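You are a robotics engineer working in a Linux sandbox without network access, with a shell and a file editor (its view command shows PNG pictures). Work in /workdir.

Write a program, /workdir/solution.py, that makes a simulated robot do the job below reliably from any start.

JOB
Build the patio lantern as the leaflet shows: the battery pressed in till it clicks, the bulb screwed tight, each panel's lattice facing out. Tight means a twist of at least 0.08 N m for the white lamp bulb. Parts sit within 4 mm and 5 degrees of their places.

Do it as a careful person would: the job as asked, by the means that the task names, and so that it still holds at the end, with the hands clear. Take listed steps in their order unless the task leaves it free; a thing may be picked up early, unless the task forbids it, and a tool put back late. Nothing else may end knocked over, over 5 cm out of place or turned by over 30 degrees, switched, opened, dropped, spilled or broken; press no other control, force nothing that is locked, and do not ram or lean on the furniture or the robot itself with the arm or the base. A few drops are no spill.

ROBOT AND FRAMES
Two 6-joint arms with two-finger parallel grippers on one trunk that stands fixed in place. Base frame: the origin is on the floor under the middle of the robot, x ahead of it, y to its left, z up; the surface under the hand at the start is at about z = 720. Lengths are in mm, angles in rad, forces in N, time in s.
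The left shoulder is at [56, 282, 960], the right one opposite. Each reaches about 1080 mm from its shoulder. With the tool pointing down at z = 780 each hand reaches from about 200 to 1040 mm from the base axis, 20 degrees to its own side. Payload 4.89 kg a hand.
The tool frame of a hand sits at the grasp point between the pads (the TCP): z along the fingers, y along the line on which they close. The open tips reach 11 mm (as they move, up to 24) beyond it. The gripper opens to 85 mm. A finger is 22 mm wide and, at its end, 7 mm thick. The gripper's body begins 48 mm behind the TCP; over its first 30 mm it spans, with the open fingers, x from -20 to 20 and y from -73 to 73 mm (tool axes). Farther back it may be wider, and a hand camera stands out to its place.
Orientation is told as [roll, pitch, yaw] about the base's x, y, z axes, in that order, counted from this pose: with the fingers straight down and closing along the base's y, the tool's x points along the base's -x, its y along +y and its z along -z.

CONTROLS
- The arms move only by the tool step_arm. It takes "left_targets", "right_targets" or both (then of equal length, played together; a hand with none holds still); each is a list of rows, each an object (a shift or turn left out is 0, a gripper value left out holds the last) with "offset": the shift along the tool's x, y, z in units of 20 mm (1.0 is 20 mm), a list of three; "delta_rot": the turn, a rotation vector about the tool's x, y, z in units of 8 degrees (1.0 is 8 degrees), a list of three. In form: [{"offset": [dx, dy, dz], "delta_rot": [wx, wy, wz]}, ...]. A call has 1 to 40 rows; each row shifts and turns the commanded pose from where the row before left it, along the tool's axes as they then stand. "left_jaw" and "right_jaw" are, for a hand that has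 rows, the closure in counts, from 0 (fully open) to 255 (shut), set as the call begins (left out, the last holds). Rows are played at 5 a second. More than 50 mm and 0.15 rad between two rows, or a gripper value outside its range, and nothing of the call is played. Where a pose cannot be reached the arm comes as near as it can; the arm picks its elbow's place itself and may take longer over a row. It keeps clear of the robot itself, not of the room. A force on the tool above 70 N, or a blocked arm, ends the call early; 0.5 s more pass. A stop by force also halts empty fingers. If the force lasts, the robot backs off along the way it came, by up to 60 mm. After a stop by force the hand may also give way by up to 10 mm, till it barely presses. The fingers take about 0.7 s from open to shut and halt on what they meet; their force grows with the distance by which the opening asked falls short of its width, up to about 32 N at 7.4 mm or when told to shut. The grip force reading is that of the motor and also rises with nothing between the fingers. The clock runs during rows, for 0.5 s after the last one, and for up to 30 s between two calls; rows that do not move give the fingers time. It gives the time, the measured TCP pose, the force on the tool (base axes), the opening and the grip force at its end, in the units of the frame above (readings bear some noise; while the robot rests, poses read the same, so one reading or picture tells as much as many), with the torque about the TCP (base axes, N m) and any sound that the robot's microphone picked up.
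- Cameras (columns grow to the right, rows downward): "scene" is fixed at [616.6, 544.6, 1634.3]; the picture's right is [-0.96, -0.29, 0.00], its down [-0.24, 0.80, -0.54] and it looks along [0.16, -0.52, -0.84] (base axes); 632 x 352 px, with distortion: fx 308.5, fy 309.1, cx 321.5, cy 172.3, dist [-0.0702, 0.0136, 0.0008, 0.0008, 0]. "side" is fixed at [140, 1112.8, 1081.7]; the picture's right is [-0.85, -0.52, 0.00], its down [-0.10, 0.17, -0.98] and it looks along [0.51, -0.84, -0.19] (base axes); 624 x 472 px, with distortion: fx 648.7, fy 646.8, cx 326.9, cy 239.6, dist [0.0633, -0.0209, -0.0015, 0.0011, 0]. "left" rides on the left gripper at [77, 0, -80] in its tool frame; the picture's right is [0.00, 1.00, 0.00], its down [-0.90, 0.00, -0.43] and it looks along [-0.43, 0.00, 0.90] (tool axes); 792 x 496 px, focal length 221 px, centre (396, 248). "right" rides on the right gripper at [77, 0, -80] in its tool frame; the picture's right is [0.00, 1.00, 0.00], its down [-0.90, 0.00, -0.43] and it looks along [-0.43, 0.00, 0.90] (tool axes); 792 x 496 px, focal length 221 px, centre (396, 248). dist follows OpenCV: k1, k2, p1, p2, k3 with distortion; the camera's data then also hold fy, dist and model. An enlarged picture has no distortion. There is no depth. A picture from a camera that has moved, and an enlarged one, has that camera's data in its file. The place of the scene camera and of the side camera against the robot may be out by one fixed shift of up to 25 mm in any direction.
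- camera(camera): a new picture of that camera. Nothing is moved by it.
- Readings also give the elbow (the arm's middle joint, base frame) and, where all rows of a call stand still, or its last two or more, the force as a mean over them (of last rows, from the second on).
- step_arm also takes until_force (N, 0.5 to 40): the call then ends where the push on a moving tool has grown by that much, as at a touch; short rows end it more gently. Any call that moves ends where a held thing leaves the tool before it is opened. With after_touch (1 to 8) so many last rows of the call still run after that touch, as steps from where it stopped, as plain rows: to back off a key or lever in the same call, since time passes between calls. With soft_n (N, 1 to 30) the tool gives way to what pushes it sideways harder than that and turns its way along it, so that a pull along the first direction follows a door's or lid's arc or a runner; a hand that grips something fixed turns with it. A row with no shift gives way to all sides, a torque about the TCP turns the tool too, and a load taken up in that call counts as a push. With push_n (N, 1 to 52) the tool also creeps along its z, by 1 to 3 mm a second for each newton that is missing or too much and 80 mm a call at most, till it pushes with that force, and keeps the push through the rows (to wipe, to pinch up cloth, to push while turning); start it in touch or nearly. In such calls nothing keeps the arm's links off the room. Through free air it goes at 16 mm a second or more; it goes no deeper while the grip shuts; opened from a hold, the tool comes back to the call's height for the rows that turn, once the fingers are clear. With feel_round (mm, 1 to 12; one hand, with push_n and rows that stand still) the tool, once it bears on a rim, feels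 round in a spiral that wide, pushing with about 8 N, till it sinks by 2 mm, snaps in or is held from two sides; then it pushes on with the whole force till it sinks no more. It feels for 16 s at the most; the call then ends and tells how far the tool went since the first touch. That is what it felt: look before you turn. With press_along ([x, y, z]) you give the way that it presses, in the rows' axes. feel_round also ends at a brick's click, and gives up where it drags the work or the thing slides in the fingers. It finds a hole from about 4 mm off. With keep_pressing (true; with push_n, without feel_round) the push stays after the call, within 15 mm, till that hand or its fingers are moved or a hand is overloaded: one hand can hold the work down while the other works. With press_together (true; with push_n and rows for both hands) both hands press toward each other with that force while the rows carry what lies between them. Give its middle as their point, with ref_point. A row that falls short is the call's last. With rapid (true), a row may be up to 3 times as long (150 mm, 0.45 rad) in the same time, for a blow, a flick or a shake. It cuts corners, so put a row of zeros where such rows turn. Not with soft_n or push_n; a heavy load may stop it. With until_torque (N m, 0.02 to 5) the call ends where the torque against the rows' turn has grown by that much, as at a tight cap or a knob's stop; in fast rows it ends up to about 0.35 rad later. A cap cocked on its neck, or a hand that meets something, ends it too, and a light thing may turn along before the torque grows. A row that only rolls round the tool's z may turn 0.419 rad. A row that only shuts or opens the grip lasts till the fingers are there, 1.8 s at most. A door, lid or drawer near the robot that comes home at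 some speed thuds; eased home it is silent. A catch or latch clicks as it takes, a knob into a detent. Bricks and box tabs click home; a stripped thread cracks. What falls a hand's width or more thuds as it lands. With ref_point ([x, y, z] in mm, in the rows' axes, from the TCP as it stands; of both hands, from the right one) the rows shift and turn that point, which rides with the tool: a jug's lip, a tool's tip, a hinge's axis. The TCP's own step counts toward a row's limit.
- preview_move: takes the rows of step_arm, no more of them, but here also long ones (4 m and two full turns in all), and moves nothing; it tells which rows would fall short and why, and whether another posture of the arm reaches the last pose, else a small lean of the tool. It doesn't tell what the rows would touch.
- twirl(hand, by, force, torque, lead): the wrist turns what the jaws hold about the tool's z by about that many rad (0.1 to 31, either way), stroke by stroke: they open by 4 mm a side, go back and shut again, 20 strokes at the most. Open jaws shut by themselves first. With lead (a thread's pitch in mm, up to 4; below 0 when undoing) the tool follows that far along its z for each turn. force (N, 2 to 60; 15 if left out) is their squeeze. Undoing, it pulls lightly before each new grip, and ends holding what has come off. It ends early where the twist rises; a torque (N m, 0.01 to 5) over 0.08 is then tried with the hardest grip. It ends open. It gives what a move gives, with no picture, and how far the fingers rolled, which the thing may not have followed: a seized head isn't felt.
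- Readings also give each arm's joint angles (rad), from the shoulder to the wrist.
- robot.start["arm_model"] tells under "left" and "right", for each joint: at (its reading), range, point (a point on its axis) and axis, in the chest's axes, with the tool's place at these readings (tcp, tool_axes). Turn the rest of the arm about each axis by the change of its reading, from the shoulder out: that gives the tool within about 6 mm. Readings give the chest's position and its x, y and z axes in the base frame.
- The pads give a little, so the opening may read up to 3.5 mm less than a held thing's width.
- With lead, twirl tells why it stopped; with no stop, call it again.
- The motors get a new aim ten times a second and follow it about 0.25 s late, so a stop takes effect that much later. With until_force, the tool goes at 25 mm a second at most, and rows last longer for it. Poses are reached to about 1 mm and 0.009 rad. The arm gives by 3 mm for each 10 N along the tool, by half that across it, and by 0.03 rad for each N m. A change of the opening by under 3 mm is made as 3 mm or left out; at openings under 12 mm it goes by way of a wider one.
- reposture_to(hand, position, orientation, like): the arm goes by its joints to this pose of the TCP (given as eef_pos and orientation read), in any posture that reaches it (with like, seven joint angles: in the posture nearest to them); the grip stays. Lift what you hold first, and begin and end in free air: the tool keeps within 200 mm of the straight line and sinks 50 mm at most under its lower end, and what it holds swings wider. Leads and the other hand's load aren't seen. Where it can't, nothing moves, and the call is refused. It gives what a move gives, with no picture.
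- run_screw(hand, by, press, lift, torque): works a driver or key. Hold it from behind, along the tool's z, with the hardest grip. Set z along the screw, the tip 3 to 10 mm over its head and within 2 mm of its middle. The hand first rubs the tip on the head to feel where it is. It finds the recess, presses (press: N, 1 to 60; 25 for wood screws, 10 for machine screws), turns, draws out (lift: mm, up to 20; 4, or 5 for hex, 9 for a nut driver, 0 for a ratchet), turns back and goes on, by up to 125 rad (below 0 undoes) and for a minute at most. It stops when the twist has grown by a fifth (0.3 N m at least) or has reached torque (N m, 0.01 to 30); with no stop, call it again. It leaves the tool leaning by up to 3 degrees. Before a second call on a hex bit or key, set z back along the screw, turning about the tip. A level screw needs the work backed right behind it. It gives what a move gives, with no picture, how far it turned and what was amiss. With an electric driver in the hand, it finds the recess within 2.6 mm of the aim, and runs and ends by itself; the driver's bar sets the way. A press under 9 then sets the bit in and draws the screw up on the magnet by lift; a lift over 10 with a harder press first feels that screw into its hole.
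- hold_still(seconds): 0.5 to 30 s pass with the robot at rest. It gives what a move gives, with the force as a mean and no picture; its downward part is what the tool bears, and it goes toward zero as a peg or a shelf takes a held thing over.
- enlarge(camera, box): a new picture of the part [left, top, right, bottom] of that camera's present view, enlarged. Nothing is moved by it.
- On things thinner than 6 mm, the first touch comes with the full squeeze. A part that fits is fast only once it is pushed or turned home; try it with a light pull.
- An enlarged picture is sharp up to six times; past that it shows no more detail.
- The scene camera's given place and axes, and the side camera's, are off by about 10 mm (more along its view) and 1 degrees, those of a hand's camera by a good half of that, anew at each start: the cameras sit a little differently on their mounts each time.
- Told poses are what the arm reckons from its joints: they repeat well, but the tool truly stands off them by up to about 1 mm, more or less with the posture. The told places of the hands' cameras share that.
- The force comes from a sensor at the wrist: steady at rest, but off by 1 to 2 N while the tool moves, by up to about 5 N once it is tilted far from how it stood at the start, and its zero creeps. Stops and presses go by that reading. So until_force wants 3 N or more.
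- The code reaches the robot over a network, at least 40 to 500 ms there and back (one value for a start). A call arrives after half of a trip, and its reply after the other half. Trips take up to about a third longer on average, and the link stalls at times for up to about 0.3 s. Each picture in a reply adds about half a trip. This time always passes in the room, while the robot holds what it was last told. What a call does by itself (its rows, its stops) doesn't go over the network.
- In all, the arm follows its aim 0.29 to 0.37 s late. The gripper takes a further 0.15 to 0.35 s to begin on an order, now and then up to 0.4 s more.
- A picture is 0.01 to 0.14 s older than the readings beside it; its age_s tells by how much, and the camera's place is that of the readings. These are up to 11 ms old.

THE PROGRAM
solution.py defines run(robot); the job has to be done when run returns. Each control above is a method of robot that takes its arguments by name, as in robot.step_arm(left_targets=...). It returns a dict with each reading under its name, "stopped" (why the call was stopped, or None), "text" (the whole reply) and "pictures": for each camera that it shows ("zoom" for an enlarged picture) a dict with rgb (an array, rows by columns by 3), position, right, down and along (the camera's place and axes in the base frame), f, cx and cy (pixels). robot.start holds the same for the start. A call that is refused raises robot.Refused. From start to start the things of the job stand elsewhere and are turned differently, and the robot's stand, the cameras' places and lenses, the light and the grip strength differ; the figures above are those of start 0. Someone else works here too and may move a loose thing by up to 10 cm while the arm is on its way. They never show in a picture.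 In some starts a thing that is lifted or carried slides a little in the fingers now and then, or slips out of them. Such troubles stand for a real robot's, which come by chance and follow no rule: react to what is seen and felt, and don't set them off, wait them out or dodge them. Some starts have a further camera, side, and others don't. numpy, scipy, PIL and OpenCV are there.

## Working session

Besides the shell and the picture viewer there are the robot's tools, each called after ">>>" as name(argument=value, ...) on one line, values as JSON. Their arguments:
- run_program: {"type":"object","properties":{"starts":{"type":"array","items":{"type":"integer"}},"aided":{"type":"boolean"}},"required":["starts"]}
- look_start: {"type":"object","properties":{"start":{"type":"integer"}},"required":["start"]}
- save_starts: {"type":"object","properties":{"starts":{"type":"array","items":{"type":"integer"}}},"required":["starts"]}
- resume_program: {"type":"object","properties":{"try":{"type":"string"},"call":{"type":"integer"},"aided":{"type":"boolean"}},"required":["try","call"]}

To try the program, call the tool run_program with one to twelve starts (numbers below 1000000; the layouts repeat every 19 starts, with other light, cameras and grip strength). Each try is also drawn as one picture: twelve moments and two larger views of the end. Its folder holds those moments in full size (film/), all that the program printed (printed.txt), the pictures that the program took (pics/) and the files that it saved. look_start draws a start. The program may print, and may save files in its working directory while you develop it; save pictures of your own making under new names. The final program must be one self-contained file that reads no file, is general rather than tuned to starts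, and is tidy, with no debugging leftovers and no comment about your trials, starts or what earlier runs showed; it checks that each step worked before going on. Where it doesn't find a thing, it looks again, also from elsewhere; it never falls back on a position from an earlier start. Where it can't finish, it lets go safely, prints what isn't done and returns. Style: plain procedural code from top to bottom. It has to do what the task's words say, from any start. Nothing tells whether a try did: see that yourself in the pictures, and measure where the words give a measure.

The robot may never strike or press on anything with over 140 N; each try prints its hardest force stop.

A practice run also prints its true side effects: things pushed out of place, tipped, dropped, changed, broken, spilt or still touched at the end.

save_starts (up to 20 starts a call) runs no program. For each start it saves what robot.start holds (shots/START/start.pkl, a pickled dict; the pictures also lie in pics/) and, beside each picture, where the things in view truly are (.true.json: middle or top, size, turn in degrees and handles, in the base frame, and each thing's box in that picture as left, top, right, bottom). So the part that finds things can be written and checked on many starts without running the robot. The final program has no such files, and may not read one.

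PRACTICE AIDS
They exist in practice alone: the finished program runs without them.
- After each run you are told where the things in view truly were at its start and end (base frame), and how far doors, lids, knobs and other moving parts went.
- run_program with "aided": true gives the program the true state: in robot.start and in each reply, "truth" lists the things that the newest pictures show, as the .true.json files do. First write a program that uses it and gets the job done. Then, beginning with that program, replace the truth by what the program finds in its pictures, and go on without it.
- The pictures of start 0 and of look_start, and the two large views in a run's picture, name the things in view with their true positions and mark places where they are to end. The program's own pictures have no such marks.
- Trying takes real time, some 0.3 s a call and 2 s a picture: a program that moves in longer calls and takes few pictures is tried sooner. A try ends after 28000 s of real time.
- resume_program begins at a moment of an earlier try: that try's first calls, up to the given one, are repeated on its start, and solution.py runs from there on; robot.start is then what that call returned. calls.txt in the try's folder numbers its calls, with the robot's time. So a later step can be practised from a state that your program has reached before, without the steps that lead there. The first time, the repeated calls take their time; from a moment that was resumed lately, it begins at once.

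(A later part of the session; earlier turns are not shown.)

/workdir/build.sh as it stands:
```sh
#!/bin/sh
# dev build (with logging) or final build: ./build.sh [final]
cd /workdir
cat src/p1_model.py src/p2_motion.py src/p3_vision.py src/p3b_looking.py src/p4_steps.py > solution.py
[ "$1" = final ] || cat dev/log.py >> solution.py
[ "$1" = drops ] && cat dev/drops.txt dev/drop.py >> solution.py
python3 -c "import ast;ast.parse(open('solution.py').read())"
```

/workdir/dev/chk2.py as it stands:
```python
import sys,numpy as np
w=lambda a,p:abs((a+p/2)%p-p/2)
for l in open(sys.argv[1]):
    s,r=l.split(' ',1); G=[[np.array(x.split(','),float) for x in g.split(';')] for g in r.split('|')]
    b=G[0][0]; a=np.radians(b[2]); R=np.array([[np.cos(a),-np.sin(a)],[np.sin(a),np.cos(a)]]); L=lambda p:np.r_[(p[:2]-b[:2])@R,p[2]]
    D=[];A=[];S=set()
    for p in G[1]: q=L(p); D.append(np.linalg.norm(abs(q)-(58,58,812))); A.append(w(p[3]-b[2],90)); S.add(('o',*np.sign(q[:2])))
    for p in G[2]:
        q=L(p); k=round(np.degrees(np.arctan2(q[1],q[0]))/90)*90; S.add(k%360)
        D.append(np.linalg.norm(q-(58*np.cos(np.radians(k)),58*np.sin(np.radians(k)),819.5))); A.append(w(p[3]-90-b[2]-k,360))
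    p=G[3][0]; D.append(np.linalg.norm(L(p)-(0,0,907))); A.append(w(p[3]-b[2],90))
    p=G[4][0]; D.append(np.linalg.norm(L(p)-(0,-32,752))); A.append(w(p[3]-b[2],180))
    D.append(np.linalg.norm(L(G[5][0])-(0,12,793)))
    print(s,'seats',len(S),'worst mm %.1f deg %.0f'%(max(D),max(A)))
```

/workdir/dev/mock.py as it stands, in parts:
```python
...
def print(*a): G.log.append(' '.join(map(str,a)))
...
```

View /workdir/runs/032_start108/film.png

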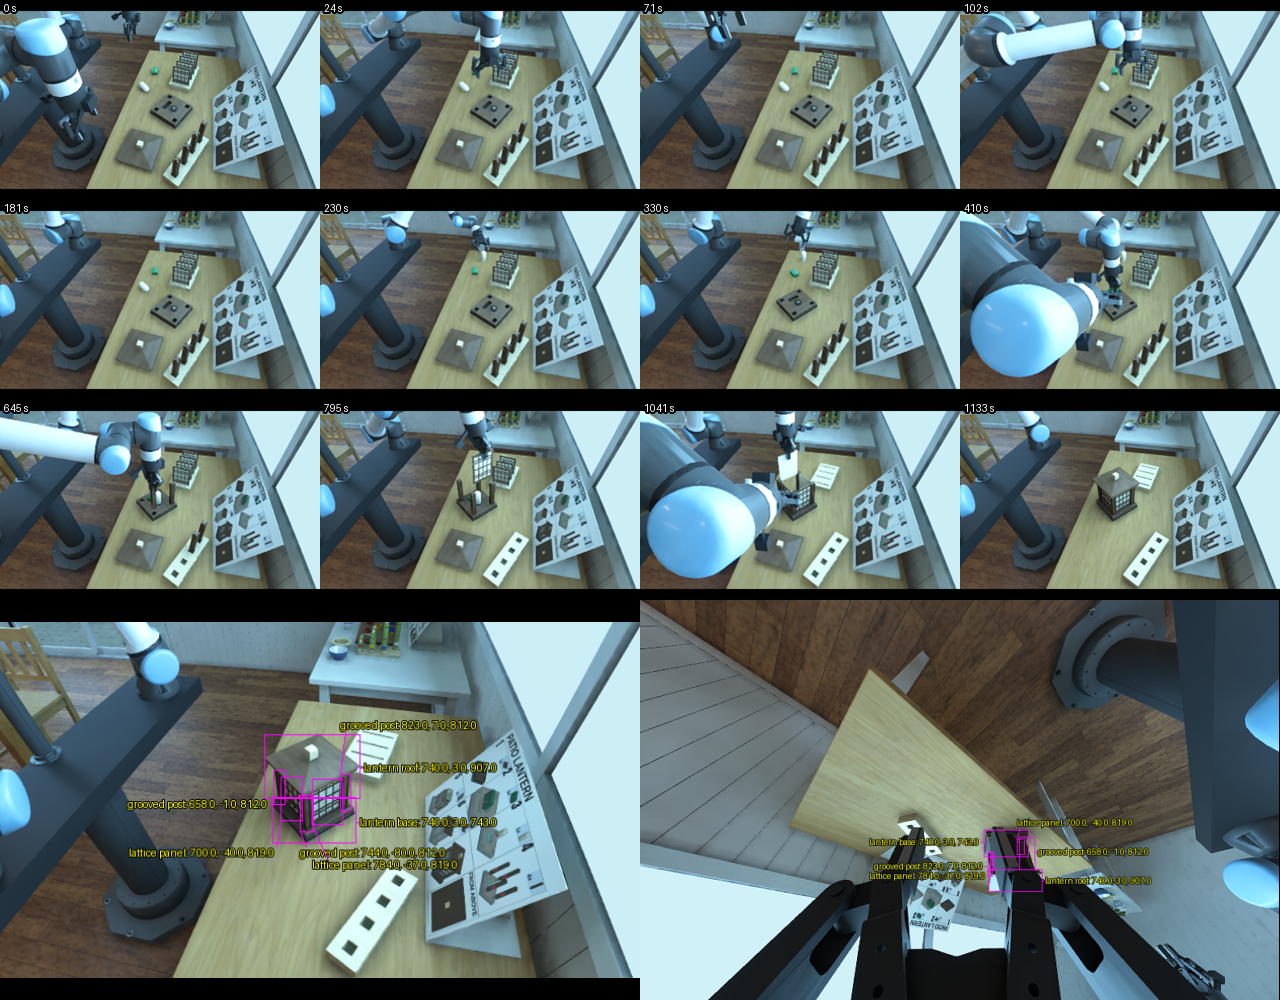

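```bash
cd /workdir; cp solution.py tmp/final_032.py; cp -r src tmp/src_032
```

```text
(no output)
```

>>> run_program(starts=[109,110,111,112,113,114,115,116,117,118,119,120])

```text
start 109: the program ran to its end; ended at 902 s after 469 calls; force stops 0; side effects: none; picture: runs/033_start109/film.png
truly, at the start (base frame, mm): lantern base middle [696.0, 22.0, 743.0], turned -13.0 degrees; grooved post middle [800.0, -166.0, 808.0], turned -110.0 degrees; grooved post middle [778.0, -224.0, 808.0], turned -110.0 degrees; grooved post middle [757.0, -282.0, 808.0], turned -110.0 degrees; grooved post middle [735.0, -340.0, 808.0], turned -110.0 degrees; lattice panel middle [768.0, 385.0, 797.0], turned -20.0 degrees; lattice panel middle [748.0, 329.0, 797.0], turned -20.0 degrees; lattice panel middle [728.0, 272.0, 797.0], turned -20.0 degrees; lattice panel middle [708.0, 216.0, 797.0], turned -20.0 degrees; lantern roof middle [559.0, -254.0, 748.0], turned 125.0 degrees; green battery pack middle [540.0, 300.0, 731.0], turned 87.0 degrees; white lamp bulb middle [529.0, 416.0, 738.0], turned -81.0 degrees; post holder middle [767.0, -253.0, 737.0], turned -20.0 degrees; panel holder middle [739.0, 304.0, 734.0], turned -20.0 degrees
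truly, at the end (base frame, mm): lantern base middle [695.0, 22.0, 743.0], turned -13.0 degrees; grooved post middle [625.0, -22.0, 812.0], turned -104.0 degrees; grooved post middle [652.0, 92.0, 812.0], turned -103.0 degrees; grooved post middle [738.0, -48.0, 812.0], turned -103.0 degrees; grooved post middle [764.0, 65.0, 812.0], turned -103.0 degrees; lattice panel middle [751.0, 9.0, 819.0], turned 76.0 degrees; lattice panel middle [708.0, 78.0, 819.0], turned 166.0 degrees; lattice panel middle [681.0, -35.0, 819.0], turned -13.0 degrees; lattice panel middle [639.0, 36.0, 820.0], turned -103.0 degrees; lantern roof middle [695.0, 22.0, 907.0], turned 167.0 degrees; green battery pack middle [688.0, -9.0, 752.0], turned -13.0 degrees; white lamp bulb middle [698.0, 33.0, 793.0], turned 120.0 degrees
The lantern is built.

start 110: the program ran to its end; ended at 965 s after 458 calls; force stops 0; side effects: none; picture: runs/033_start110/film.png
truly, at the start (base frame, mm): lantern base middle [772.0, -74.0, 743.0], turned -172.0 degrees; grooved post middle [850.0, -278.0, 808.0], turned -88.0 degrees; grooved post middle [853.0, -339.0, 808.0], turned -88.0 degrees; grooved post middle [855.0, -401.0, 808.0], turned -88.0 degrees; grooved post middle [858.0, -463.0, 808.0], turned -88.0 degrees; lattice panel middle [893.0, 249.0, 797.0], turned -30.0 degrees; lattice panel middle [863.0, 197.0, 797.0], turned -30.0 degrees; lattice panel middle [833.0, 145.0, 797.0], turned -30.0 degrees; lattice panel middle [804.0, 93.0, 797.0], turned -30.0 degrees; lantern roof middle [632.0, -320.0, 748.0], turned 177.0 degrees; green battery pack middle [576.0, 217.0, 731.0], turned 93.0 degrees; white lamp bulb middle [637.0, -106.0, 738.0],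 turned -10.0 degrees; post holder middle [854.0, -370.0, 737.0], turned 2.0 degrees; panel holder middle [850.0, 175.0, 734.0], turned -30.0 degrees
truly, at the end (base frame, mm): lantern base middle [700.0, -75.0, 743.0], turned -176.0 degrees; grooved post middle [639.0, -20.0, 812.0], turned -86.0 degrees; grooved post middle [646.0, -136.0, 812.0], turned 4.0 degrees; grooved post middle [755.0, -14.0, 812.0], turned 4.0 degrees; grooved post middle [762.0, -129.0, 812.0], turned 4.0 degrees; lattice panel middle [758.0, -72.0, 819.0], turned 94.0 degrees; lattice panel middle [703.0, -133.0, 819.0], turned 3.0 degrees; lattice panel middle [697.0, -17.0, 819.0], turned -177.0 degrees; lattice panel middle [642.0, -78.0, 819.0], turned -87.0 degrees; lantern roof middle [700.0, -75.0, 907.0], turned -177.0 degrees; green battery pack middle [698.0, -43.0, 752.0], turned -176.0 degrees; white lamp bulb middle [701.0, -87.0, 793.0], turned 0.0 degrees
The lantern is built.

start 111: the program ran to its end; ended at 1207 s after 538 calls; force stops 0; side effects: none; picture: runs/033_start111/film.png
truly, at the start (base frame, mm): lantern base middle [804.0, -84.0, 743.0], turned -87.0 degrees; grooved post middle [971.0, -249.0, 808.0], turned -109.0 degrees; grooved post middle [950.0, -308.0, 808.0], turned -109.0 degrees; grooved post middle [930.0, -366.0, 808.0], turned -109.0 degrees; grooved post middle [910.0, -425.0, 808.0], turned -109.0 degrees; lattice panel middle [823.0, 275.0, 797.0], turned 19.0 degrees; lattice panel middle [843.0, 219.0, 797.0], turned 19.0 degrees; lattice panel middle [863.0, 162.0, 797.0], turned 19.0 degrees; lattice panel middle [883.0, 105.0, 797.0], turned 19.0 degrees; lantern roof middle [739.0, -356.0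, 748.0], turned 93.0 degrees; green battery pack middle [701.0, 144.0, 731.0], turned 107.0 degrees; white lamp bulb middle [602.0, 16.0, 738.0], turned 154.0 degrees; post holder middle [940.0, -337.0, 737.0], turned -19.0 degrees; panel holder middle [851.0, 194.0, 734.0], turned 19.0 degrees
truly, at the end (base frame, mm): lantern base middle [690.0, -35.0, 743.0], turned -89.0 degrees; grooved post middle [631.0, 22.0, 812.0], turned -89.0 degrees; grooved post middle [632.0, -94.0, 812.0], turned -89.0 degrees; grooved post middle [748.0, 24.0, 812.0], turned -89.0 degrees; grooved post middle [749.0, -92.0, 812.0], turned -90.0 degrees; lattice panel middle [749.0, -34.0, 819.0], turned 90.0 degrees; lattice panel middle [691.0, -93.0, 819.0], turned 1.0 degrees; lattice panel middle [689.0, 23.0, 819.0], turned -179.0 degrees; lattice panel middle [631.0, -37.0, 819.0], turned -89.0 degrees; lantern roof middle [690.0, -36.0, 907.0], turned 91.0 degrees; green battery pack middle [658.0, -35.0, 752.0], turned -89.0 degrees; white lamp bulb middle [702.0, -35.0, 793.0], turned 92.0 degrees
Setback: the battery slipped out of the fingers.
Setback: the battery slipped out of the fingers.
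The lantern is built.

start 112: the program ran to its end; ended at 1070 s after 467 calls; force stops 0; side effects: none; picture: runs/033_start112/film.png
truly, at the start (base frame, mm): lantern base middle [845.0, -20.0, 743.0], turned -6.0 degrees; grooved post middle [891.0, -185.0, 808.0], turned -70.0 degrees; grooved post middle [913.0, -243.0, 808.0], turned -70.0 degrees; grooved post middle [934.0, -301.0, 808.0], turned -70.0 degrees; grooved post middle [956.0, -360.0, 808.0], turned -70.0 degrees; lattice panel middle [878.0, 394.0, 797.0], turned -15.0 degrees; lattice panel middle [863.0, 336.0, 797.0], turned -15.0 degrees; lattice panel middle [847.0, 278.0, 797.0], turned -15.0 degrees; lattice panel middle [831.0, 221.0, 797.0], turned -15.0 degrees; lantern roof middle [704.0, -333.0, 748.0], turned 24.0 degrees; green battery pack middle [623.0, 161.0, 731.0], turned 1.0 degrees; white lamp bulb middle [631.0, 57.0, 738.0], turned 129.0 degrees; panel holder middle [856.0, 311.0, 734.0], turned -15.0 degrees
truly, at the end (base frame, mm): lantern base middle [758.0, 24.0, 743.0], turned -1.0 degrees; grooved post middle [699.0, -33.0, 812.0], turned -91.0 degrees; grooved post middle [702.0, 83.0, 812.0], turned -2.0 degrees; grooved post middle [814.0, -36.0, 812.0], turned -1.0 degrees; grooved post middle [818.0, 80.0, 812.0], turned -91.0 degrees; lattice panel middle [816.0, 22.0, 819.0], turned 89.0 degrees; lattice panel middle [760.0, 82.0, 819.0], turned 179.0 degrees; lattice panel middle [757.0, -35.0, 819.0], turned -2.0 degrees; lattice panel middle [700.0, 26.0, 819.0], turned -91.0 degrees; lantern roof middle [759.0, 23.0, 907.0], turned -2.0 degrees; green battery pack middle [757.0, -8.0, 752.0], turned -2.0 degrees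; white lamp bulb middle [759.0, 36.0, 793.0], turned 114.0 degrees
Setback: the roof is not where it was.
The lantern is built.

start 113: the program ran to its end; ended at 847 s after 434 calls; force stops 0; side effects: none; picture: runs/033_start113/film.png
truly, at the start (base frame, mm): lantern base middle [790.0, 2.0, 743.0], turned -155.0 degrees; grooved post middle [852.0, -229.0, 808.0], turned -64.0 degrees; grooved post middle [879.0, -284.0, 808.0], turned -64.0 degrees; grooved post middle [906.0, -340.0, 808.0], turned -64.0 degrees; grooved post middle [933.0, -396.0, 808.0], turned -64.0 degrees; lattice panel middle [834.0, 370.0, 797.0], turned 11.0 degrees; lattice panel middle [846.0, 311.0, 797.0], turned 11.0 degrees; lattice panel middle [857.0, 252.0, 797.0], turned 11.0 degrees; lattice panel middle [868.0, 193.0, 797.0], turned 11.0 degrees; lantern roof middle [683.0, -308.0, 748.0], turned -109.0 degrees; green battery pack middle [621.0, 231.0, 731.0], turned 156.0 degrees; white lamp bulb middle [622.0, 18.0, 738.0], turned -150.0 degrees; panel holder middle [851.0, 286.0, 734.0], turned 11.0 degrees; post holder middle [893.0, -312.0, 737.0], turned 26.0 degrees
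truly, at the end (base frame, mm): lantern base middle [764.0, 0.0, 743.0], turned -154.0 degrees; grooved post middle [686.0, 27.0, 812.0], turned -63.0 degrees; grooved post middle [736.0, -77.0, 812.0], turned -66.0 degrees; grooved post middle [790.0, 78.0, 812.0], turned 26.0 degrees; grooved post middle [841.0, -27.0, 812.0], turned -64.0 degrees; lattice panel middle [815.0, 26.0, 819.0], turned 116.0 degrees; lattice panel middle [788.0, -52.0, 819.0], turned 26.0 degrees; lattice panel middle [738.0, 53.0, 820.0], turned -154.0 degrees; lattice panel middle [712.0, -24.0, 819.0], turned -64.0 degrees; lantern roof middle [763.0, 0.0, 907.0], turned -64.0 degrees; green battery pack middle [749.0, 29.0, 753.0], turned -154.0 degrees; white lamp bulb middle [769.0, -11.0, 793.0], turned -176.0 degrees
The lantern is built.

start 114: the program ran to its end; ended at 851 s after 439 calls; force stops 0; side effects: none; picture: runs/033_start114/film.png
truly, at the start (base frame, mm): lantern base middle [859.0, 39.0, 743.0], turned -154.0 degrees; grooved post middle [924.0, -146.0, 808.0], turned -98.0 degrees; grooved post middle [915.0, -208.0, 808.0], turned -98.0 degrees; grooved post middle [906.0, -269.0, 808.0], turned -98.0 degrees; grooved post middle [897.0, -330.0, 808.0], turned -98.0 degrees; lattice panel middle [929.0, 429.0, 797.0], turned -21.0 degrees; lattice panel middle [908.0, 373.0, 797.0], turned -21.0 degrees; lattice panel middle [886.0, 316.0, 797.0], turned -21.0 degrees; lattice panel middle [865.0, 260.0, 797.0], turned -21.0 degrees; lantern roof middle [689.0, -293.0, 748.0], turned 5.0 degrees; green battery pack middle [652.0, 397.0, 731.0], turned 61.0 degrees; white lamp bulb middle [627.0, 47.0, 738.0], turned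 -59.0 degrees; post holder middle [910.0, -238.0, 737.0], turned -8.0 degrees
truly, at the end (base frame, mm): lantern base middle [773.0, 72.0, 743.0], turned -158.0 degrees; grooved post middle [697.0, 104.0, 812.0], turned -68.0 degrees; grooved post middle [740.0, -4.0, 812.0], turned -68.0 degrees; grooved post middle [805.0, 147.0, 812.0], turned -158.0 degrees; grooved post middle [849.0, 39.0, 812.0], turned -158.0 degrees; lattice panel middle [827.0, 93.0, 819.0], turned 112.0 degrees; lattice panel middle [794.0, 17.0, 819.0], turned 22.0 degrees; lattice panel middle [751.0, 126.0, 819.0], turned -158.0 degrees; lattice panel middle [719.0, 50.0, 819.0], turned -68.0 degrees; lantern roof middle [773.0, 71.0, 907.0], turned 22.0 degrees; green battery pack middle [761.0, 101.0, 752.0], turned 21.0 degrees; white lamp bulb middle [777.0, 60.0, 793.0], turned -4.0 degrees
The lantern is built.

start 115: the program ran to its end; ended at 907 s after 433 calls; force stops 0; side effects: none; picture: runs/033_start115/film.png
truly, at the start (base frame, mm): lantern base middle [711.0, 26.0, 743.0], turned 26.0 degrees; grooved post middle [888.0, -105.0, 808.0], turned -85.0 degrees; grooved post middle [894.0, -166.0, 808.0], turned -85.0 degrees; grooved post middle [899.0, -228.0, 808.0], turned -85.0 degrees; grooved post middle [905.0, -290.0, 808.0], turned -85.0 degrees; lattice panel middle [912.0, 309.0, 797.0], turned 0.0 degrees; lattice panel middle [912.0, 249.0, 797.0], turned 0.0 degrees; lattice panel middle [911.0, 189.0, 797.0], turned 0.0 degrees; lattice panel middle [911.0, 129.0, 797.0], turned 0.0 degrees; lantern roof middle [707.0, -349.0, 748.0], turned 106.0 degrees; green battery pack middle [661.0, 282.0, 731.0], turned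 -152.0 degrees; white lamp bulb middle [767.0, 482.0, 738.0], turned 110.0 degrees
truly, at the end (base frame, mm): lantern base middle [711.0, 26.0, 743.0], turned 26.0 degrees; grooved post middle [634.0, 53.0, 812.0], turned -64.0 degrees; grooved post middle [684.0, -51.0, 812.0], turned -156.0 degrees; grooved post middle [738.0, 103.0, 812.0], turned -64.0 degrees; grooved post middle [788.0, -1.0, 812.0], turned -64.0 degrees; lattice panel middle [764.0, 51.0, 820.0], turned 116.0 degrees; lattice panel middle [736.0, -27.0, 820.0], turned 25.0 degrees; lattice panel middle [685.0, 78.0, 820.0], turned -154.0 degrees; lattice panel middle [659.0, 1.0, 819.0], turned -64.0 degrees; lantern roof middle [710.0, 25.0, 907.0], turned 116.0 degrees; green battery pack middle [725.0, -3.0, 752.0], turned -154.0 degrees; white lamp bulb middle [706.0, 37.0, 793.0], turned 140.0 degrees
The lantern is built.

start 116: the program ran to its end; ended at 1039 s after 480 calls; force stops 0; side effects: none; picture: runs/033_start116/film.png
truly, at the start (base frame, mm): lantern base middle [770.0, 17.0, 743.0], turned -91.0 degrees; grooved post middle [926.0, -168.0, 808.0], turned -83.0 degrees; grooved post middle [934.0, -230.0, 808.0], turned -83.0 degrees; grooved post middle [942.0, -291.0, 808.0], turned -83.0 degrees; grooved post middle [950.0, -353.0, 808.0], turned -83.0 degrees; lattice panel middle [908.0, 364.0, 797.0], turned -21.0 degrees; lattice panel middle [886.0, 308.0, 797.0], turned -21.0 degrees; lattice panel middle [864.0, 252.0, 797.0], turned -21.0 degrees; lattice panel middle [842.0, 196.0, 797.0], turned -21.0 degrees; lantern roof middle [742.0, -308.0, 748.0], turned -60.0 degrees; green battery pack middle [626.0, -42.0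, 731.0], turned -123.0 degrees; white lamp bulb middle [928.0, 35.0, 738.0], turned -106.0 degrees; panel holder middle [877.0, 284.0, 734.0], turned -21.0 degrees; post holder middle [938.0, -261.0, 737.0], turned 7.0 degrees
truly, at the end (base frame, mm): lantern base middle [722.0, 56.0, 743.0], turned -92.0 degrees; grooved post middle [662.0, 0.0, 812.0], turned -92.0 degrees; grooved post middle [665.0, 116.0, 812.0], turned -92.0 degrees; grooved post middle [778.0, -4.0, 812.0], turned -1.0 degrees; grooved post middle [781.0, 113.0, 812.0], turned -92.0 degrees; lattice panel middle [779.0, 55.0, 819.0], turned 88.0 degrees; lattice panel middle [723.0, 115.0, 819.0], turned 178.0 degrees; lattice panel middle [720.0, -2.0, 819.0], turned -2.0 degrees; lattice panel middle [663.0, 58.0, 819.0], turned -92.0 degrees; lantern roof middle [721.0, 56.0, 907.0], turned -2.0 degrees; green battery pack middle [690.0, 57.0, 752.0], turned -91.0 degrees; white lamp bulb middle [734.0, 56.0, 793.0], turned 32.0 degrees
Setback: the base is not where it was.
The lantern is built.

start 117: the program ran to its end; ended at 1050 s after 522 calls; force stops 0; side effects: none; picture: runs/033_start117/film.png
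truly, at the start (base frame, mm): lantern base middle [754.0, 47.0, 743.0], turned 86.0 degrees; grooved post middle [857.0, -158.0, 808.0], turned -81.0 degrees; grooved post middle [867.0, -220.0, 808.0], turned -81.0 degrees; grooved post middle [876.0, -281.0, 808.0], turned -81.0 degrees; grooved post middle [885.0, -342.0, 808.0], turned -81.0 degrees; lattice panel middle [880.0, 432.0, 797.0], turned -4.0 degrees; lattice panel middle [876.0, 372.0, 797.0], turned -4.0 degrees; lattice panel middle [872.0, 312.0, 797.0], turned -4.0 degrees; lattice panel middle [868.0, 252.0, 797.0], turned -4.0 degrees; lantern roof middle [675.0, -254.0, 748.0], turned -112.0 degrees; green battery pack middle [705.0, 482.0, 731.0], turned -21.0 degrees; white lamp bulb middle [745.0, 398.0, 738.0], turned -50.0 degrees; post holder middle [871.0, -250.0, 737.0], turned 9.0 degrees
truly, at the end (base frame, mm): lantern base middle [751.0, 45.0, 743.0], turned 85.0 degrees; grooved post middle [689.0, -8.0, 812.0], turned -94.0 degrees; grooved post middle [698.0, 107.0, 812.0], turned -5.0 degrees; grooved post middle [805.0, -18.0, 812.0], turned 86.0 degrees; grooved post middle [814.0, 98.0, 812.0], turned -5.0 degrees; lattice panel middle [809.0, 40.0, 819.0], turned 85.0 degrees; lattice panel middle [755.0, 103.0, 819.0], turned 175.0 degrees; lattice panel middle [747.0, -13.0, 819.0], turned -5.0 degrees; lattice panel middle [693.0, 50.0, 819.0], turned -95.0 degrees; lantern roof middle [751.0, 44.0, 907.0], turned -94.0 degrees; green battery pack middle [783.0, 42.0, 752.0], turned -95.0 degrees; white lamp bulb middle [740.0, 46.0, 793.0], turned 41.0 degrees
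Setback: the post slipped out of the fingers.
The lantern is built.

start 118: the program ran to its end; ended at 1050 s after 464 calls; force stops 0; side effects: none; picture: runs/033_start118/film.png
truly, at the start (base frame, mm): lantern base middle [738.0, -57.0, 743.0], turned -50.0 degrees; grooved post middle [854.0, -225.0, 808.0], turned -96.0 degrees; grooved post middle [847.0, -286.0, 808.0], turned -96.0 degrees; grooved post middle [840.0, -348.0, 808.0], turned -96.0 degrees; grooved post middle [833.0, -410.0, 808.0], turned -96.0 degrees; lattice panel middle [764.0, 353.0, 797.0], turned -22.0 degrees; lattice panel middle [741.0, 297.0, 797.0], turned -22.0 degrees; lattice panel middle [719.0, 242.0, 797.0], turned -22.0 degrees; lattice panel middle [696.0, 186.0, 797.0], turned -22.0 degrees; lantern roof middle [666.0, -390.0, 748.0], turned -28.0 degrees; green battery pack middle [561.0, 281.0, 731.0], turned -29.0 degrees; white lamp bulb middle [683.0, 104.0, 738.0], turned 72.0 degrees; panel holder middle [731.0, 273.0, 734.0], turned -22.0 degrees; post holder middle [843.0, -317.0, 737.0], turned -6.0 degrees
truly, at the end (base frame, mm): lantern base middle [711.0, -32.0, 743.0], turned -49.0 degrees; grooved post middle [629.0, -25.0, 812.0], turned -49.0 degrees; grooved post middle [705.0, -113.0, 812.0], turned -138.0 degrees; grooved post middle [717.0, 51.0, 812.0], turned -139.0 degrees; grooved post middle [793.0, -38.0, 812.0], turned -49.0 degrees; lattice panel middle [755.0, 6.0, 819.0], turned 130.0 degrees; lattice panel middle [749.0, -75.0, 819.0], turned 41.0 degrees; lattice panel middle [673.0, 13.0, 819.0], turned -139.0 degrees; lattice panel middle [667.0, -70.0, 819.0], turned -49.0 degrees; lantern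 roof middle [710.0, -32.0, 907.0], turned 41.0 degrees; green battery pack middle [687.0, -53.0, 752.0], turned 131.0 degrees; white lamp bulb middle [720.0, -24.0, 793.0], turned 136.0 degrees
The lantern is built.

start 119: the program ran to its end; ended at 1021 s after 505 calls; force stops 0; side effects: none; picture: runs/033_start119/film.png
truly, at the start (base frame, mm): lantern base middle [679.0, -66.0, 743.0], turned -81.0 degrees; grooved post middle [893.0, -254.0, 808.0], turned -79.0 degrees; grooved post middle [905.0, -314.0, 808.0], turned -79.0 degrees; grooved post middle [917.0, -375.0, 808.0], turned -79.0 degrees; grooved post middle [929.0, -436.0, 808.0], turned -79.0 degrees; lattice panel middle [695.0, 296.0, 797.0], turned 23.0 degrees; lattice panel middle [719.0, 240.0, 797.0], turned 23.0 degrees; lattice panel middle [742.0, 185.0, 797.0], turned 23.0 degrees; lattice panel middle [765.0, 130.0, 797.0], turned 23.0 degrees; lantern roof middle [712.0, -454.0, 748.0], turned 81.0 degrees; green battery pack middle [935.0, 193.0, 731.0], turned 35.0 degrees; white lamp bulb middle [890.0, -135.0, 738.0], turned -132.0 degrees; panel holder middle [729.0, 216.0, 734.0], turned 23.0 degrees; post holder middle [911.0, -345.0, 737.0], turned 11.0 degrees
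truly, at the end (base frame, mm): lantern base middle [679.0, -66.0, 743.0], turned -81.0 degrees; grooved post middle [613.0, -18.0, 812.0], turned -80.0 degrees; grooved post middle [631.0, -133.0, 812.0], turned 8.0 degrees; grooved post middle [728.0, 0.0, 812.0], turned 10.0 degrees; grooved post middle [746.0, -115.0, 812.0], turned 9.0 degrees; lattice panel middle [737.0, -58.0, 819.0], turned 99.0 degrees; lattice panel middle [688.0, -124.0, 819.0], turned 8.0 degrees; lattice panel middle [670.0, -9.0, 819.0], turned -171.0 degrees; lattice panel middle [622.0, -76.0, 819.0], turned -81.0 degrees; lantern roof middle [679.0, -66.0, 907.0], turned 99.0 degrees; green battery pack middle [648.0, -71.0, 752.0], turned -81.0 degrees; white lamp bulb middle [691.0, -65.0, 793.0], turned 101.0 degrees
Setback: the battery is not where it was.
The lantern is built.

start 120: the program ran to its end; ended at 1183 s after 451 calls; force stops 0; side effects: none; picture: runs/033_start120/film.png
truly, at the start (base frame, mm): lantern base middle [735.0, 74.0, 743.0], turned -171.0 degrees; grooved post middle [840.0, -83.0, 808.0], turned -67.0 degrees; grooved post middle [864.0, -140.0, 808.0], turned -67.0 degrees; grooved post middle [889.0, -197.0, 808.0], turned -67.0 degrees; grooved post middle [913.0, -254.0, 808.0], turned -67.0 degrees; lattice panel middle [815.0, 436.0, 797.0], turned 10.0 degrees; lattice panel middle [825.0, 377.0, 797.0], turned 10.0 degrees; lattice panel middle [836.0, 318.0, 797.0], turned 10.0 degrees; lattice panel middle [847.0, 259.0, 797.0], turned 10.0 degrees; lantern roof middle [679.0, -215.0, 748.0], turned -94.0 degrees; green battery pack middle [636.0, 481.0, 731.0], turned 43.0 degrees; white lamp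 bulb middle [585.0, 248.0, 738.0], turned 14.0 degrees; panel holder middle [830.0, 352.0, 734.0], turned 10.0 degrees; post holder middle [877.0, -169.0, 737.0], turned 23.0 degrees
truly, at the end (base frame, mm): lantern base middle [735.0, 74.0, 743.0], turned -172.0 degrees; grooved post middle [669.0, 124.0, 812.0], turned -82.0 degrees; grooved post middle [686.0, 9.0, 812.0], turned 8.0 degrees; grooved post middle [784.0, 140.0, 812.0], turned 9.0 degrees; grooved post middle [801.0, 25.0, 812.0], turned 8.0 degrees; lattice panel middle [792.0, 82.0, 819.0], turned 98.0 degrees; lattice panel middle [744.0, 17.0, 819.0], turned 8.0 degrees; lattice panel middle [726.0, 132.0, 819.0], turned -172.0 degrees; lattice panel middle [677.0, 67.0, 819.0], turned -82.0 degrees; lantern roof middle [735.0, 74.0, 907.0], turned -82.0 degrees; green battery pack middle [730.0, 106.0, 752.0], turned 8.0 degrees; white lamp bulb middle [737.0, 62.0, 793.0], turned -17.0 degrees
Setback: the battery is not where it was.
The lantern is built.
```

```bash
cd /workdir; cat > tmp/e033.txt <<'EOF'
109 695,22,-13 | 625,-22,812,-104;652,92,812,-103;738,-48,812,-103;764,65,812,-103 | 751,9,819,76;708,78,819,166;681,-35,819,-13;639,36,820,-103 | 695,22,907,167 | 688,-9,752,-13 | 698,33,793
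110 700,-75,-176 | 639,-20,812,-86;646,-136,812,4;755,-14,812,4;762,-129,812,4 | 758,-72,819,94;703,-133,819,3;697,-17,819,-177;642,-78,819,-87 | 700,-75,907,-177 | 698,-43,752,-176 | 701,-87,793
111 690,-35,-89 | 631,22,812,-89;632,-94,812,-89;748,24,812,-89;749,-92,812,-90 | 749,-34,819,90;691,-93,819,1;689,23,819,-179;631,-37,819,-89 | 690,-36,907,91 | 658,-35,752,-89 | 702,-35,793
112 758,24,-1 | 699,-33,812,-91;702,83,812,-2;814,-36,812,-1;818,80,812,-91 | 816,22,819,89;760,82,819,179;757,-35,819,-2;700,26,819,-91 | 759,23,907,-2 | 757,-8,752,-2 | 759,36,793
113 764,0,-154 | 686,27,812,-63;736,-77,812,-66;790,78,812,26;841,-27,812,-64 | 815,26,819,116;788,-52,819,26;738,53,820,-154;712,-24,819,-64 | 763,0,907,-64 | 749,29,753,-154 | 769,-11,793
114 773,72,-158 | 697,104,812,-68;740,-4,812,-68;805,147,812,-158;849,39,812,-158 | 827,93,819,112;794,17,819,22;751,126,819,-158;719,50,819,-68 | 773,71,907,22 | 761,101,752,21 | 777,60,793
115 711,26,26 | 634,53,812,-64;684,-51,812,-156;738,103,812,-64;788,-1,812,-64 | 764,51,820,116;736,-27,820,25;685,78,820,-154;659,1,819,-64 | 710,25,907,116 | 725,-3,752,-154 | 706,37,793
116 722,56,-92 | 662,0,812,-92;665,116,812,-92;778,-4,812,-1;781,113,812,-92 | 779,55,819,88;723,115,819,178;720,-2,819,-2;663,58,819,-92 | 721,56,907,-2 | 690,57,752,-91 | 734,56,793
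117 751,45,85 | 689,-8,812,-94;698,107,812,-5;805,-18,812,86;814,98,812,-5 | 809,40,819,85;755,103,819,175;747,-13,819,-5;693,50,819,-95 | 751,44,907,-94 | 783,42,752,-95 | 740,46,793
118 711,-32,-49 | 629,-25,812,-49;705,-113,812,-138;717,51,812,-139;793,-38,812,-49 | 755,6,819,130;749,-75,819,41;673,13,819,-139;667,-70,819,-49 | 710,-32,907,41 | 687,-53,752,131 | 720,-24,793
119 679,-66,-81 | 613,-18,812,-80;631,-133,812,8;728,0,812,10;746,-115,812,9 | 737,-58,819,99;688,-124,819,8;670,-9,819,-171;622,-76,819,-81 | 679,-66,907,99 | 648,-71,752,-81 | 691,-65,793
120 735,74,-172 | 669,124,812,-82;686,9,812,8;784,140,812,9;801,25,812,8 | 792,82,819,98;744,17,819,8;726,132,819,-172;677,67,819,-82 | 735,74,907,-82 | 730,106,752,8 | 737,62,793
EOF
python3 dev/chk2.py tmp/e033.txt; grep -n twirl runs/033_start113/calls.txt; awk '$1>=100 && $1<=175' runs/033_start113/calls.txt | tr '\n' ';' | sed 's/ s step_arm//g'; echo; grep -rhm1 -o "heard[^]]*" runs/027_start*/trace.txt | sort | uniq -c | head; grep -rh -o "heard[^]]*" runs/027_start*/trace.txt | sed 's/[0-9.]\+/#/g' | sort | uniq -c | sort -rn | head -8
```

```text
109 seats 8 worst mm 1.2 deg 1
110 seats 8 worst mm 1.5 deg 1
111 seats 8 worst mm 1.5 deg 1
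112 seats 8 worst mm 1.4 deg 1
113 seats 8 worst mm 1.5 deg 2
114 seats 8 worst mm 1.5 deg 1
115 seats 8 worst mm 1.4 deg 2
116 seats 8 worst mm 1.5 deg 1
117 seats 8 worst mm 1.3 deg 1
118 seats 8 worst mm 1.3 deg 1
119 seats 8 worst mm 1.4 deg 1
120 seats 8 worst mm 1.3 deg 1
159:159 424.3 s twirl
100 251.5 s enlarge;101 253.5;102 256.0;103 257.4;104 259.1;105 259.1 s enlarge;106 260.9;107 268.2;108 275.0;109 275.1 s enlarge;110 276.2;111 278.3;112 279.8;113 281.8;114 281.9 s enlarge;115 282.0 s enlarge;116 283.0;117 285.0;118 286.1;119 288.6;120 288.7 s enlarge;121 288.8 s enlarge;122 291.0;123 291.1 s enlarge;124 291.2 s enlarge;125 292.5;126 294.8;127 296.0;128 296.0 s enlarge;129 296.1 s enlarge;130 297.9;131 299.8;132 301.4;133 302.5;134 302.5 s enlarge;135 302.6 s enlarge;136 304.5;137 309.7;138 310.8;139 316.3;140 322.1;141 322.2 s enlarge;142 323.6;143 325.6;144 327.3;145 329.3;146 329.4 s enlarge;147 329.5 s enlarge;148 330.5;149 335.1;150 338.7;151 338.7 s enlarge;152 338.8 s enlarge;153 341.2;154 341.2 s enlarge;155 341.3 s enlarge;156 342.6;157 344.7;158 347.4;159 424.3 s twirl;160 425.8;161 427.6;162 427.6 s enlarge;163 427.7 s enlarge;164 429.4;165 432.7;166 434.7;167 434.8 s enlarge;168 436.0;169 438.2;170 439.9;171 442.0;172 442.0 s enlarge;173 442.1 s enlarge;174 444.0;175 447.0;
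     12 heard: snap'
     12 heard: snap'
```

View /workdir/runs/033_start113/film.png

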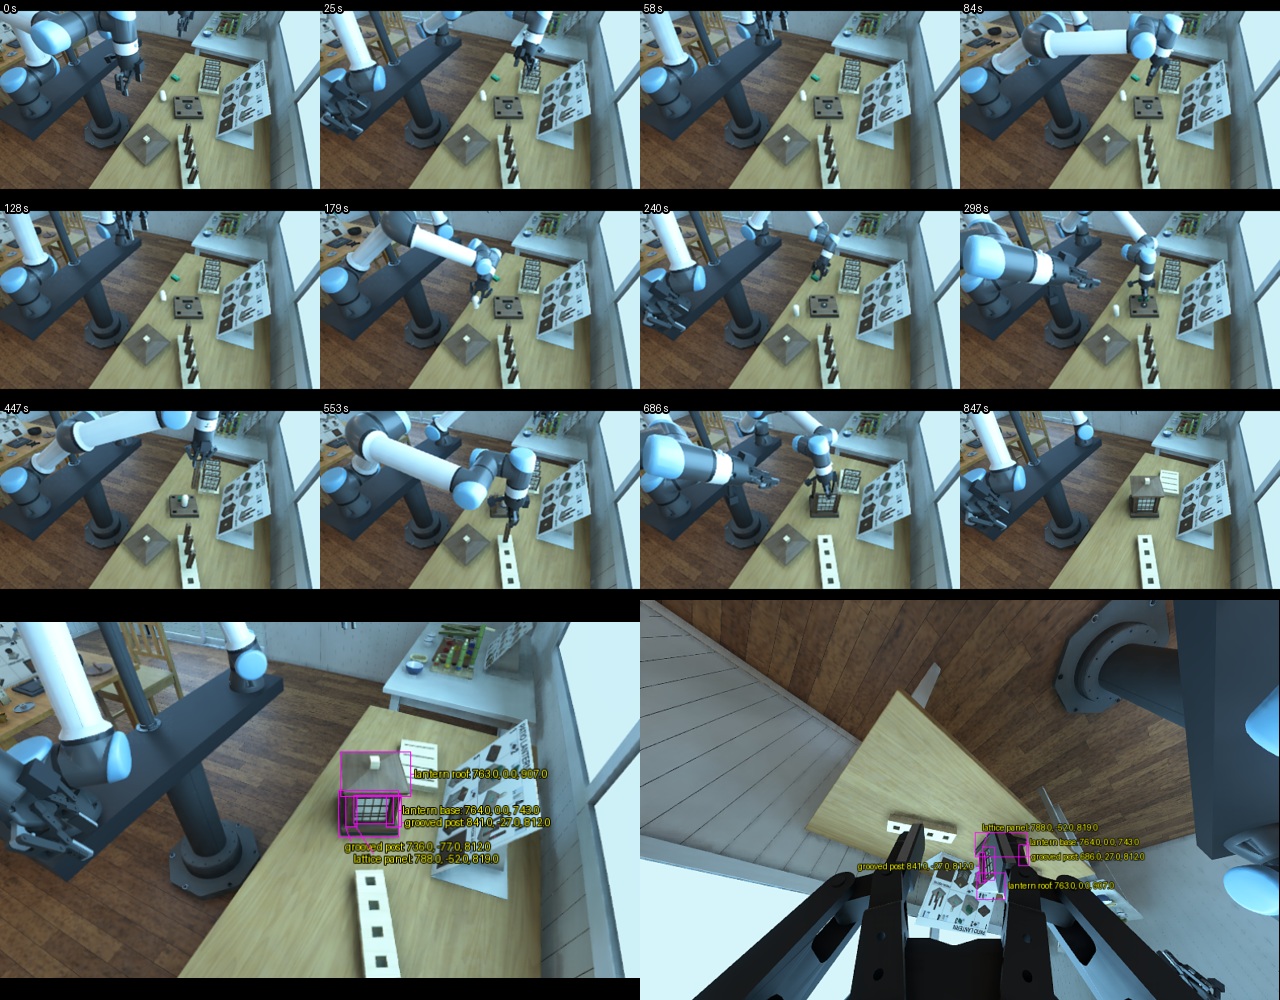

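```bash
cd /workdir; cat > solution.py <<'EOF'
def run(robot):
    print([l for l in robot.start['text'].split('\n') if not l.startswith(('chest','right_joint','left_joint','left_elbow','right_elbow'))])
EOF
```

```text
(no output)
```

>>> resume_program(try="033_start113", call=132)

```text
start 113: the program ran to its end; ended at 301 s after 0 calls; force stops 0; side effects: none; picture: runs/034_start113/film.png
truly, at the start (base frame, mm): lantern base middle [790.0, 2.0, 743.0], turned -155.0 degrees; grooved post middle [852.0, -229.0, 808.0], turned -64.0 degrees; grooved post middle [879.0, -284.0, 808.0], turned -64.0 degrees; grooved post middle [906.0, -340.0, 808.0], turned -64.0 degrees; grooved post middle [933.0, -396.0, 808.0], turned -64.0 degrees; lattice panel middle [834.0, 370.0, 797.0], turned 11.0 degrees; lattice panel middle [846.0, 311.0, 797.0], turned 11.0 degrees; lattice panel middle [857.0, 252.0, 797.0], turned 11.0 degrees; lattice panel middle [868.0, 193.0, 797.0], turned 11.0 degrees; lantern roof middle [683.0, -308.0, 748.0], turned -109.0 degrees; green battery pack middle [621.0, 231.0, 731.0], turned 156.0 degrees; white lamp bulb middle [622.0, 18.0, 738.0], turned -150.0 degrees; panel holder middle [851.0, 286.0, 734.0], turned 11.0 degrees; post holder middle [893.0, -312.0, 737.0], turned 26.0 degrees
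truly, at the end (base frame, mm): lantern base middle [764.0, 0.0, 743.0], turned -154.0 degrees; grooved post middle [852.0, -229.0, 808.0], turned -64.0 degrees; grooved post middle [879.0, -284.0, 808.0], turned -64.0 degrees; grooved post middle [906.0, -340.0, 808.0], turned -64.0 degrees; grooved post middle [933.0, -396.0, 808.0], turned -64.0 degrees; lattice panel middle [834.0, 370.0, 797.0], turned 11.0 degrees; lattice panel middle [846.0, 311.0, 797.0], turned 11.0 degrees; lattice panel middle [857.0, 252.0, 797.0], turned 11.0 degrees; lattice panel middle [868.0, 193.0, 797.0], turned 11.0 degrees; lantern roof middle [683.0, -308.0, 748.0], turned -109.0 degrees; green battery pack middle [750.0, 29.0, 753.0], turned -154.0 degrees; white lamp bulb middle [641.0, -119.0, 757.0], turned 91.0 degrees; panel holder middle [851.0, 286.0, 734.0], turned 11.0 degrees; leaflet middle [1067.0, 84.0, 853.0], turned -86.0 degrees; post holder middle [893.0, -312.0, 737.0], turned 26.0 degrees
['time_s: 301.4', 'left_eef_pos: [750.4, 29.8, 816.2]', 'left_orientation: [0.002, -0.024, 0.448]', 'left_force: [-0.5, -0.5, -0.2]', 'left_wrist_torque: [0.05, -0.05, -0.01]', 'left_opening: 44.0', 'left_grasp_force: 0.0', 'right_eef_pos: [646.9, -320.1, 1129.6]', 'right_orientation: [0.007, -0.908, 1.217]', 'right_force: [0.7, -0.4, -0.1]', 'right_wrist_torque: [0.12, 0.15, 0.11]', 'right_opening: 61.2', 'right_grasp_force: 0.0', "left joints allow a turn about the tool's z of: [3.84, -2.269]"]
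```

>>> resume_program(try="033_start113", call=159)

```text
start 113: the program ran to its end; ended at 424 s after 0 calls; force stops 0; side effects: none; picture: runs/035_start113/film.png
truly, at the start (base frame, mm): lantern base middle [790.0, 2.0, 743.0], turned -155.0 degrees; grooved post middle [852.0, -229.0, 808.0], turned -64.0 degrees; grooved post middle [879.0, -284.0, 808.0], turned -64.0 degrees; grooved post middle [906.0, -340.0, 808.0], turned -64.0 degrees; grooved post middle [933.0, -396.0, 808.0], turned -64.0 degrees; lattice panel middle [834.0, 370.0, 797.0], turned 11.0 degrees; lattice panel middle [846.0, 311.0, 797.0], turned 11.0 degrees; lattice panel middle [857.0, 252.0, 797.0], turned 11.0 degrees; lattice panel middle [868.0, 193.0, 797.0], turned 11.0 degrees; lantern roof middle [683.0, -308.0, 748.0], turned -109.0 degrees; green battery pack middle [621.0, 231.0, 731.0], turned 156.0 degrees; white lamp bulb middle [622.0, 18.0, 738.0], turned -150.0 degrees; panel holder middle [851.0, 286.0, 734.0], turned 11.0 degrees; post holder middle [893.0, -312.0, 737.0], turned 26.0 degrees
truly, at the end (base frame, mm): lantern base middle [764.0, 0.0, 743.0], turned -154.0 degrees; grooved post middle [852.0, -229.0, 808.0], turned -64.0 degrees; grooved post middle [879.0, -284.0, 808.0], turned -64.0 degrees; grooved post middle [906.0, -340.0, 808.0], turned -64.0 degrees; grooved post middle [933.0, -396.0, 808.0], turned -64.0 degrees; lattice panel middle [834.0, 370.0, 797.0], turned 11.0 degrees; lattice panel middle [846.0, 311.0, 797.0], turned 11.0 degrees; lattice panel middle [857.0, 252.0, 797.0], turned 11.0 degrees; lattice panel middle [868.0, 193.0, 797.0], turned 11.0 degrees; lantern roof middle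 [683.0, -308.0, 748.0], turned -109.0 degrees; green battery pack middle [749.0, 29.0, 753.0], turned -154.0 degrees; white lamp bulb middle [769.0, -11.0, 793.0], turned -176.0 degrees; leaflet middle [1067.0, 84.0, 853.0], turned -86.0 degrees; panel holder middle [851.0, 286.0, 734.0], turned 11.0 degrees; post holder middle [893.0, -312.0, 737.0], turned 26.0 degrees
['time_s: 424.3', 'left_eef_pos: [823.4, 336.7, 1129.4]', 'left_orientation: [0.003, -0.907, -1.749]', 'left_force: [0.4, -0.7, -2.9]', 'left_mean force: [0.45, -0.51, -3.13]', 'left_wrist_torque: [-0.24, 0.08, -0.13]', 'left_opening: 44.0', 'left_grasp_force: 0.2', 'right_eef_pos: [768.6, -10.9, 817.6]', 'right_orientation: [0.0, 0.017, -0.825]', 'right_force: [-0.3, 0.2, -0.7]', 'right_mean force: [-0.19, 0.23, -0.71]', 'right_wrist_torque: [-0.03, -0.05, -0.01]', 'right_opening: 50.8', 'right_grasp_force: 0.0', 'fingers rolled: 16.511', 'strokes: 8', 'stopped: the twist at the wrist rose to the torque asked for']
```

>>> resume_program(try="033_start113", call=130)

```text
start 113: the program ran to its end; ended at 298 s after 0 calls; force stops 0; side effects: lantern battery is still touched; picture: runs/036_start113/film.png
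truly, at the start (base frame, mm): lantern base middle [790.0, 2.0, 743.0], turned -155.0 degrees; grooved post middle [852.0, -229.0, 808.0], turned -64.0 degrees; grooved post middle [879.0, -284.0, 808.0], turned -64.0 degrees; grooved post middle [906.0, -340.0, 808.0], turned -64.0 degrees; grooved post middle [933.0, -396.0, 808.0], turned -64.0 degrees; lattice panel middle [834.0, 370.0, 797.0], turned 11.0 degrees; lattice panel middle [846.0, 311.0, 797.0], turned 11.0 degrees; lattice panel middle [857.0, 252.0, 797.0], turned 11.0 degrees; lattice panel middle [868.0, 193.0, 797.0], turned 11.0 degrees; lantern roof middle [683.0, -308.0, 748.0], turned -109.0 degrees; green battery pack middle [621.0, 231.0, 731.0], turned 156.0 degrees; white lamp bulb middle [622.0, 18.0, 738.0], turned -150.0 degrees; panel holder middle [851.0, 286.0, 734.0], turned 11.0 degrees; post holder middle [893.0, -312.0, 737.0], turned 26.0 degrees
truly, at the end (base frame, mm): lantern base middle [764.0, 0.0, 743.0], turned -154.0 degrees; grooved post middle [852.0, -229.0, 808.0], turned -64.0 degrees; grooved post middle [879.0, -284.0, 808.0], turned -64.0 degrees; grooved post middle [906.0, -340.0, 808.0], turned -64.0 degrees; grooved post middle [933.0, -396.0, 808.0], turned -64.0 degrees; lattice panel middle [834.0, 370.0, 797.0], turned 11.0 degrees; lattice panel middle [846.0, 311.0, 797.0], turned 11.0 degrees; lattice panel middle [857.0, 252.0, 797.0], turned 11.0 degrees; lattice panel middle [868.0, 193.0, 797.0], turned 11.0 degrees; lantern roof middle [683.0, -308.0, 748.0], turned -109.0 degrees; green battery pack middle [750.0, 29.0, 753.0], turned -154.0 degrees; white lamp bulb middle [641.0, -119.0, 757.0], turned 91.0 degrees; panel holder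 middle [851.0, 286.0, 734.0], turned 11.0 degrees; leaflet middle [1067.0, 84.0, 853.0], turned -86.0 degrees; post holder middle [893.0, -312.0, 737.0], turned 26.0 degrees
['time_s: 297.9', 'left_eef_pos: [749.8, 29.2, 778.4]', 'left_orientation: [0.002, -0.026, 0.448]', 'left_force: [-5.2, -1.2, 11.5]', 'left_mean force: [-5.39, -0.77, 8.73]', 'left_wrist_torque: [0.0, 0.27, 0.0]', 'left_opening: 22.0', 'left_grasp_force: 37.5', 'right_eef_pos: [646.6, -319.8, 1129.7]', 'right_orientation: [0.005, -0.908, 1.217]', 'right_force: [0.5, -0.2, -0.2]', 'right_mean force: [0.53, -0.34, 0.0]', 'right_wrist_torque: [0.1, 0.12, 0.09]', 'right_opening: 61.2', 'right_grasp_force: 0.0', "left joints allow a turn about the tool's z of: [3.84, -2.269]", 'heard: snap']
```

```bash
cd /workdir; ./build.sh final; md5sum solution.py runs/032_start98/solution.py runs/033_start120/solution.py; tail -5 solution.py; cat runs/03[23]_start*/printed.txt | sort | uniq -c
```

```text
f02005234722b5340a3cde2488b4d92d  solution.py
f02005234722b5340a3cde2488b4d92d  runs/032_start98/solution.py
f02005234722b5340a3cde2488b4d92d  runs/033_start120/solution.py
        try:
            step(cell)
        except troubles as trouble:
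            print(f'Setback: {trouble}.')
    print(f'Not fitted: {", ".join(undone(cell))}.' if undone(cell) else 'The lantern is built.')
      1 Setback: the base is not where it was.
      2 Setback: the battery is not where it was.
      3 Setback: the battery slipped out of the fingers.
      1 Setback: the panel does not sit right.
      2 Setback: the post slipped out of the fingers.
      1 Setback: the roof is not where it was.
     24 The lantern is built.
```

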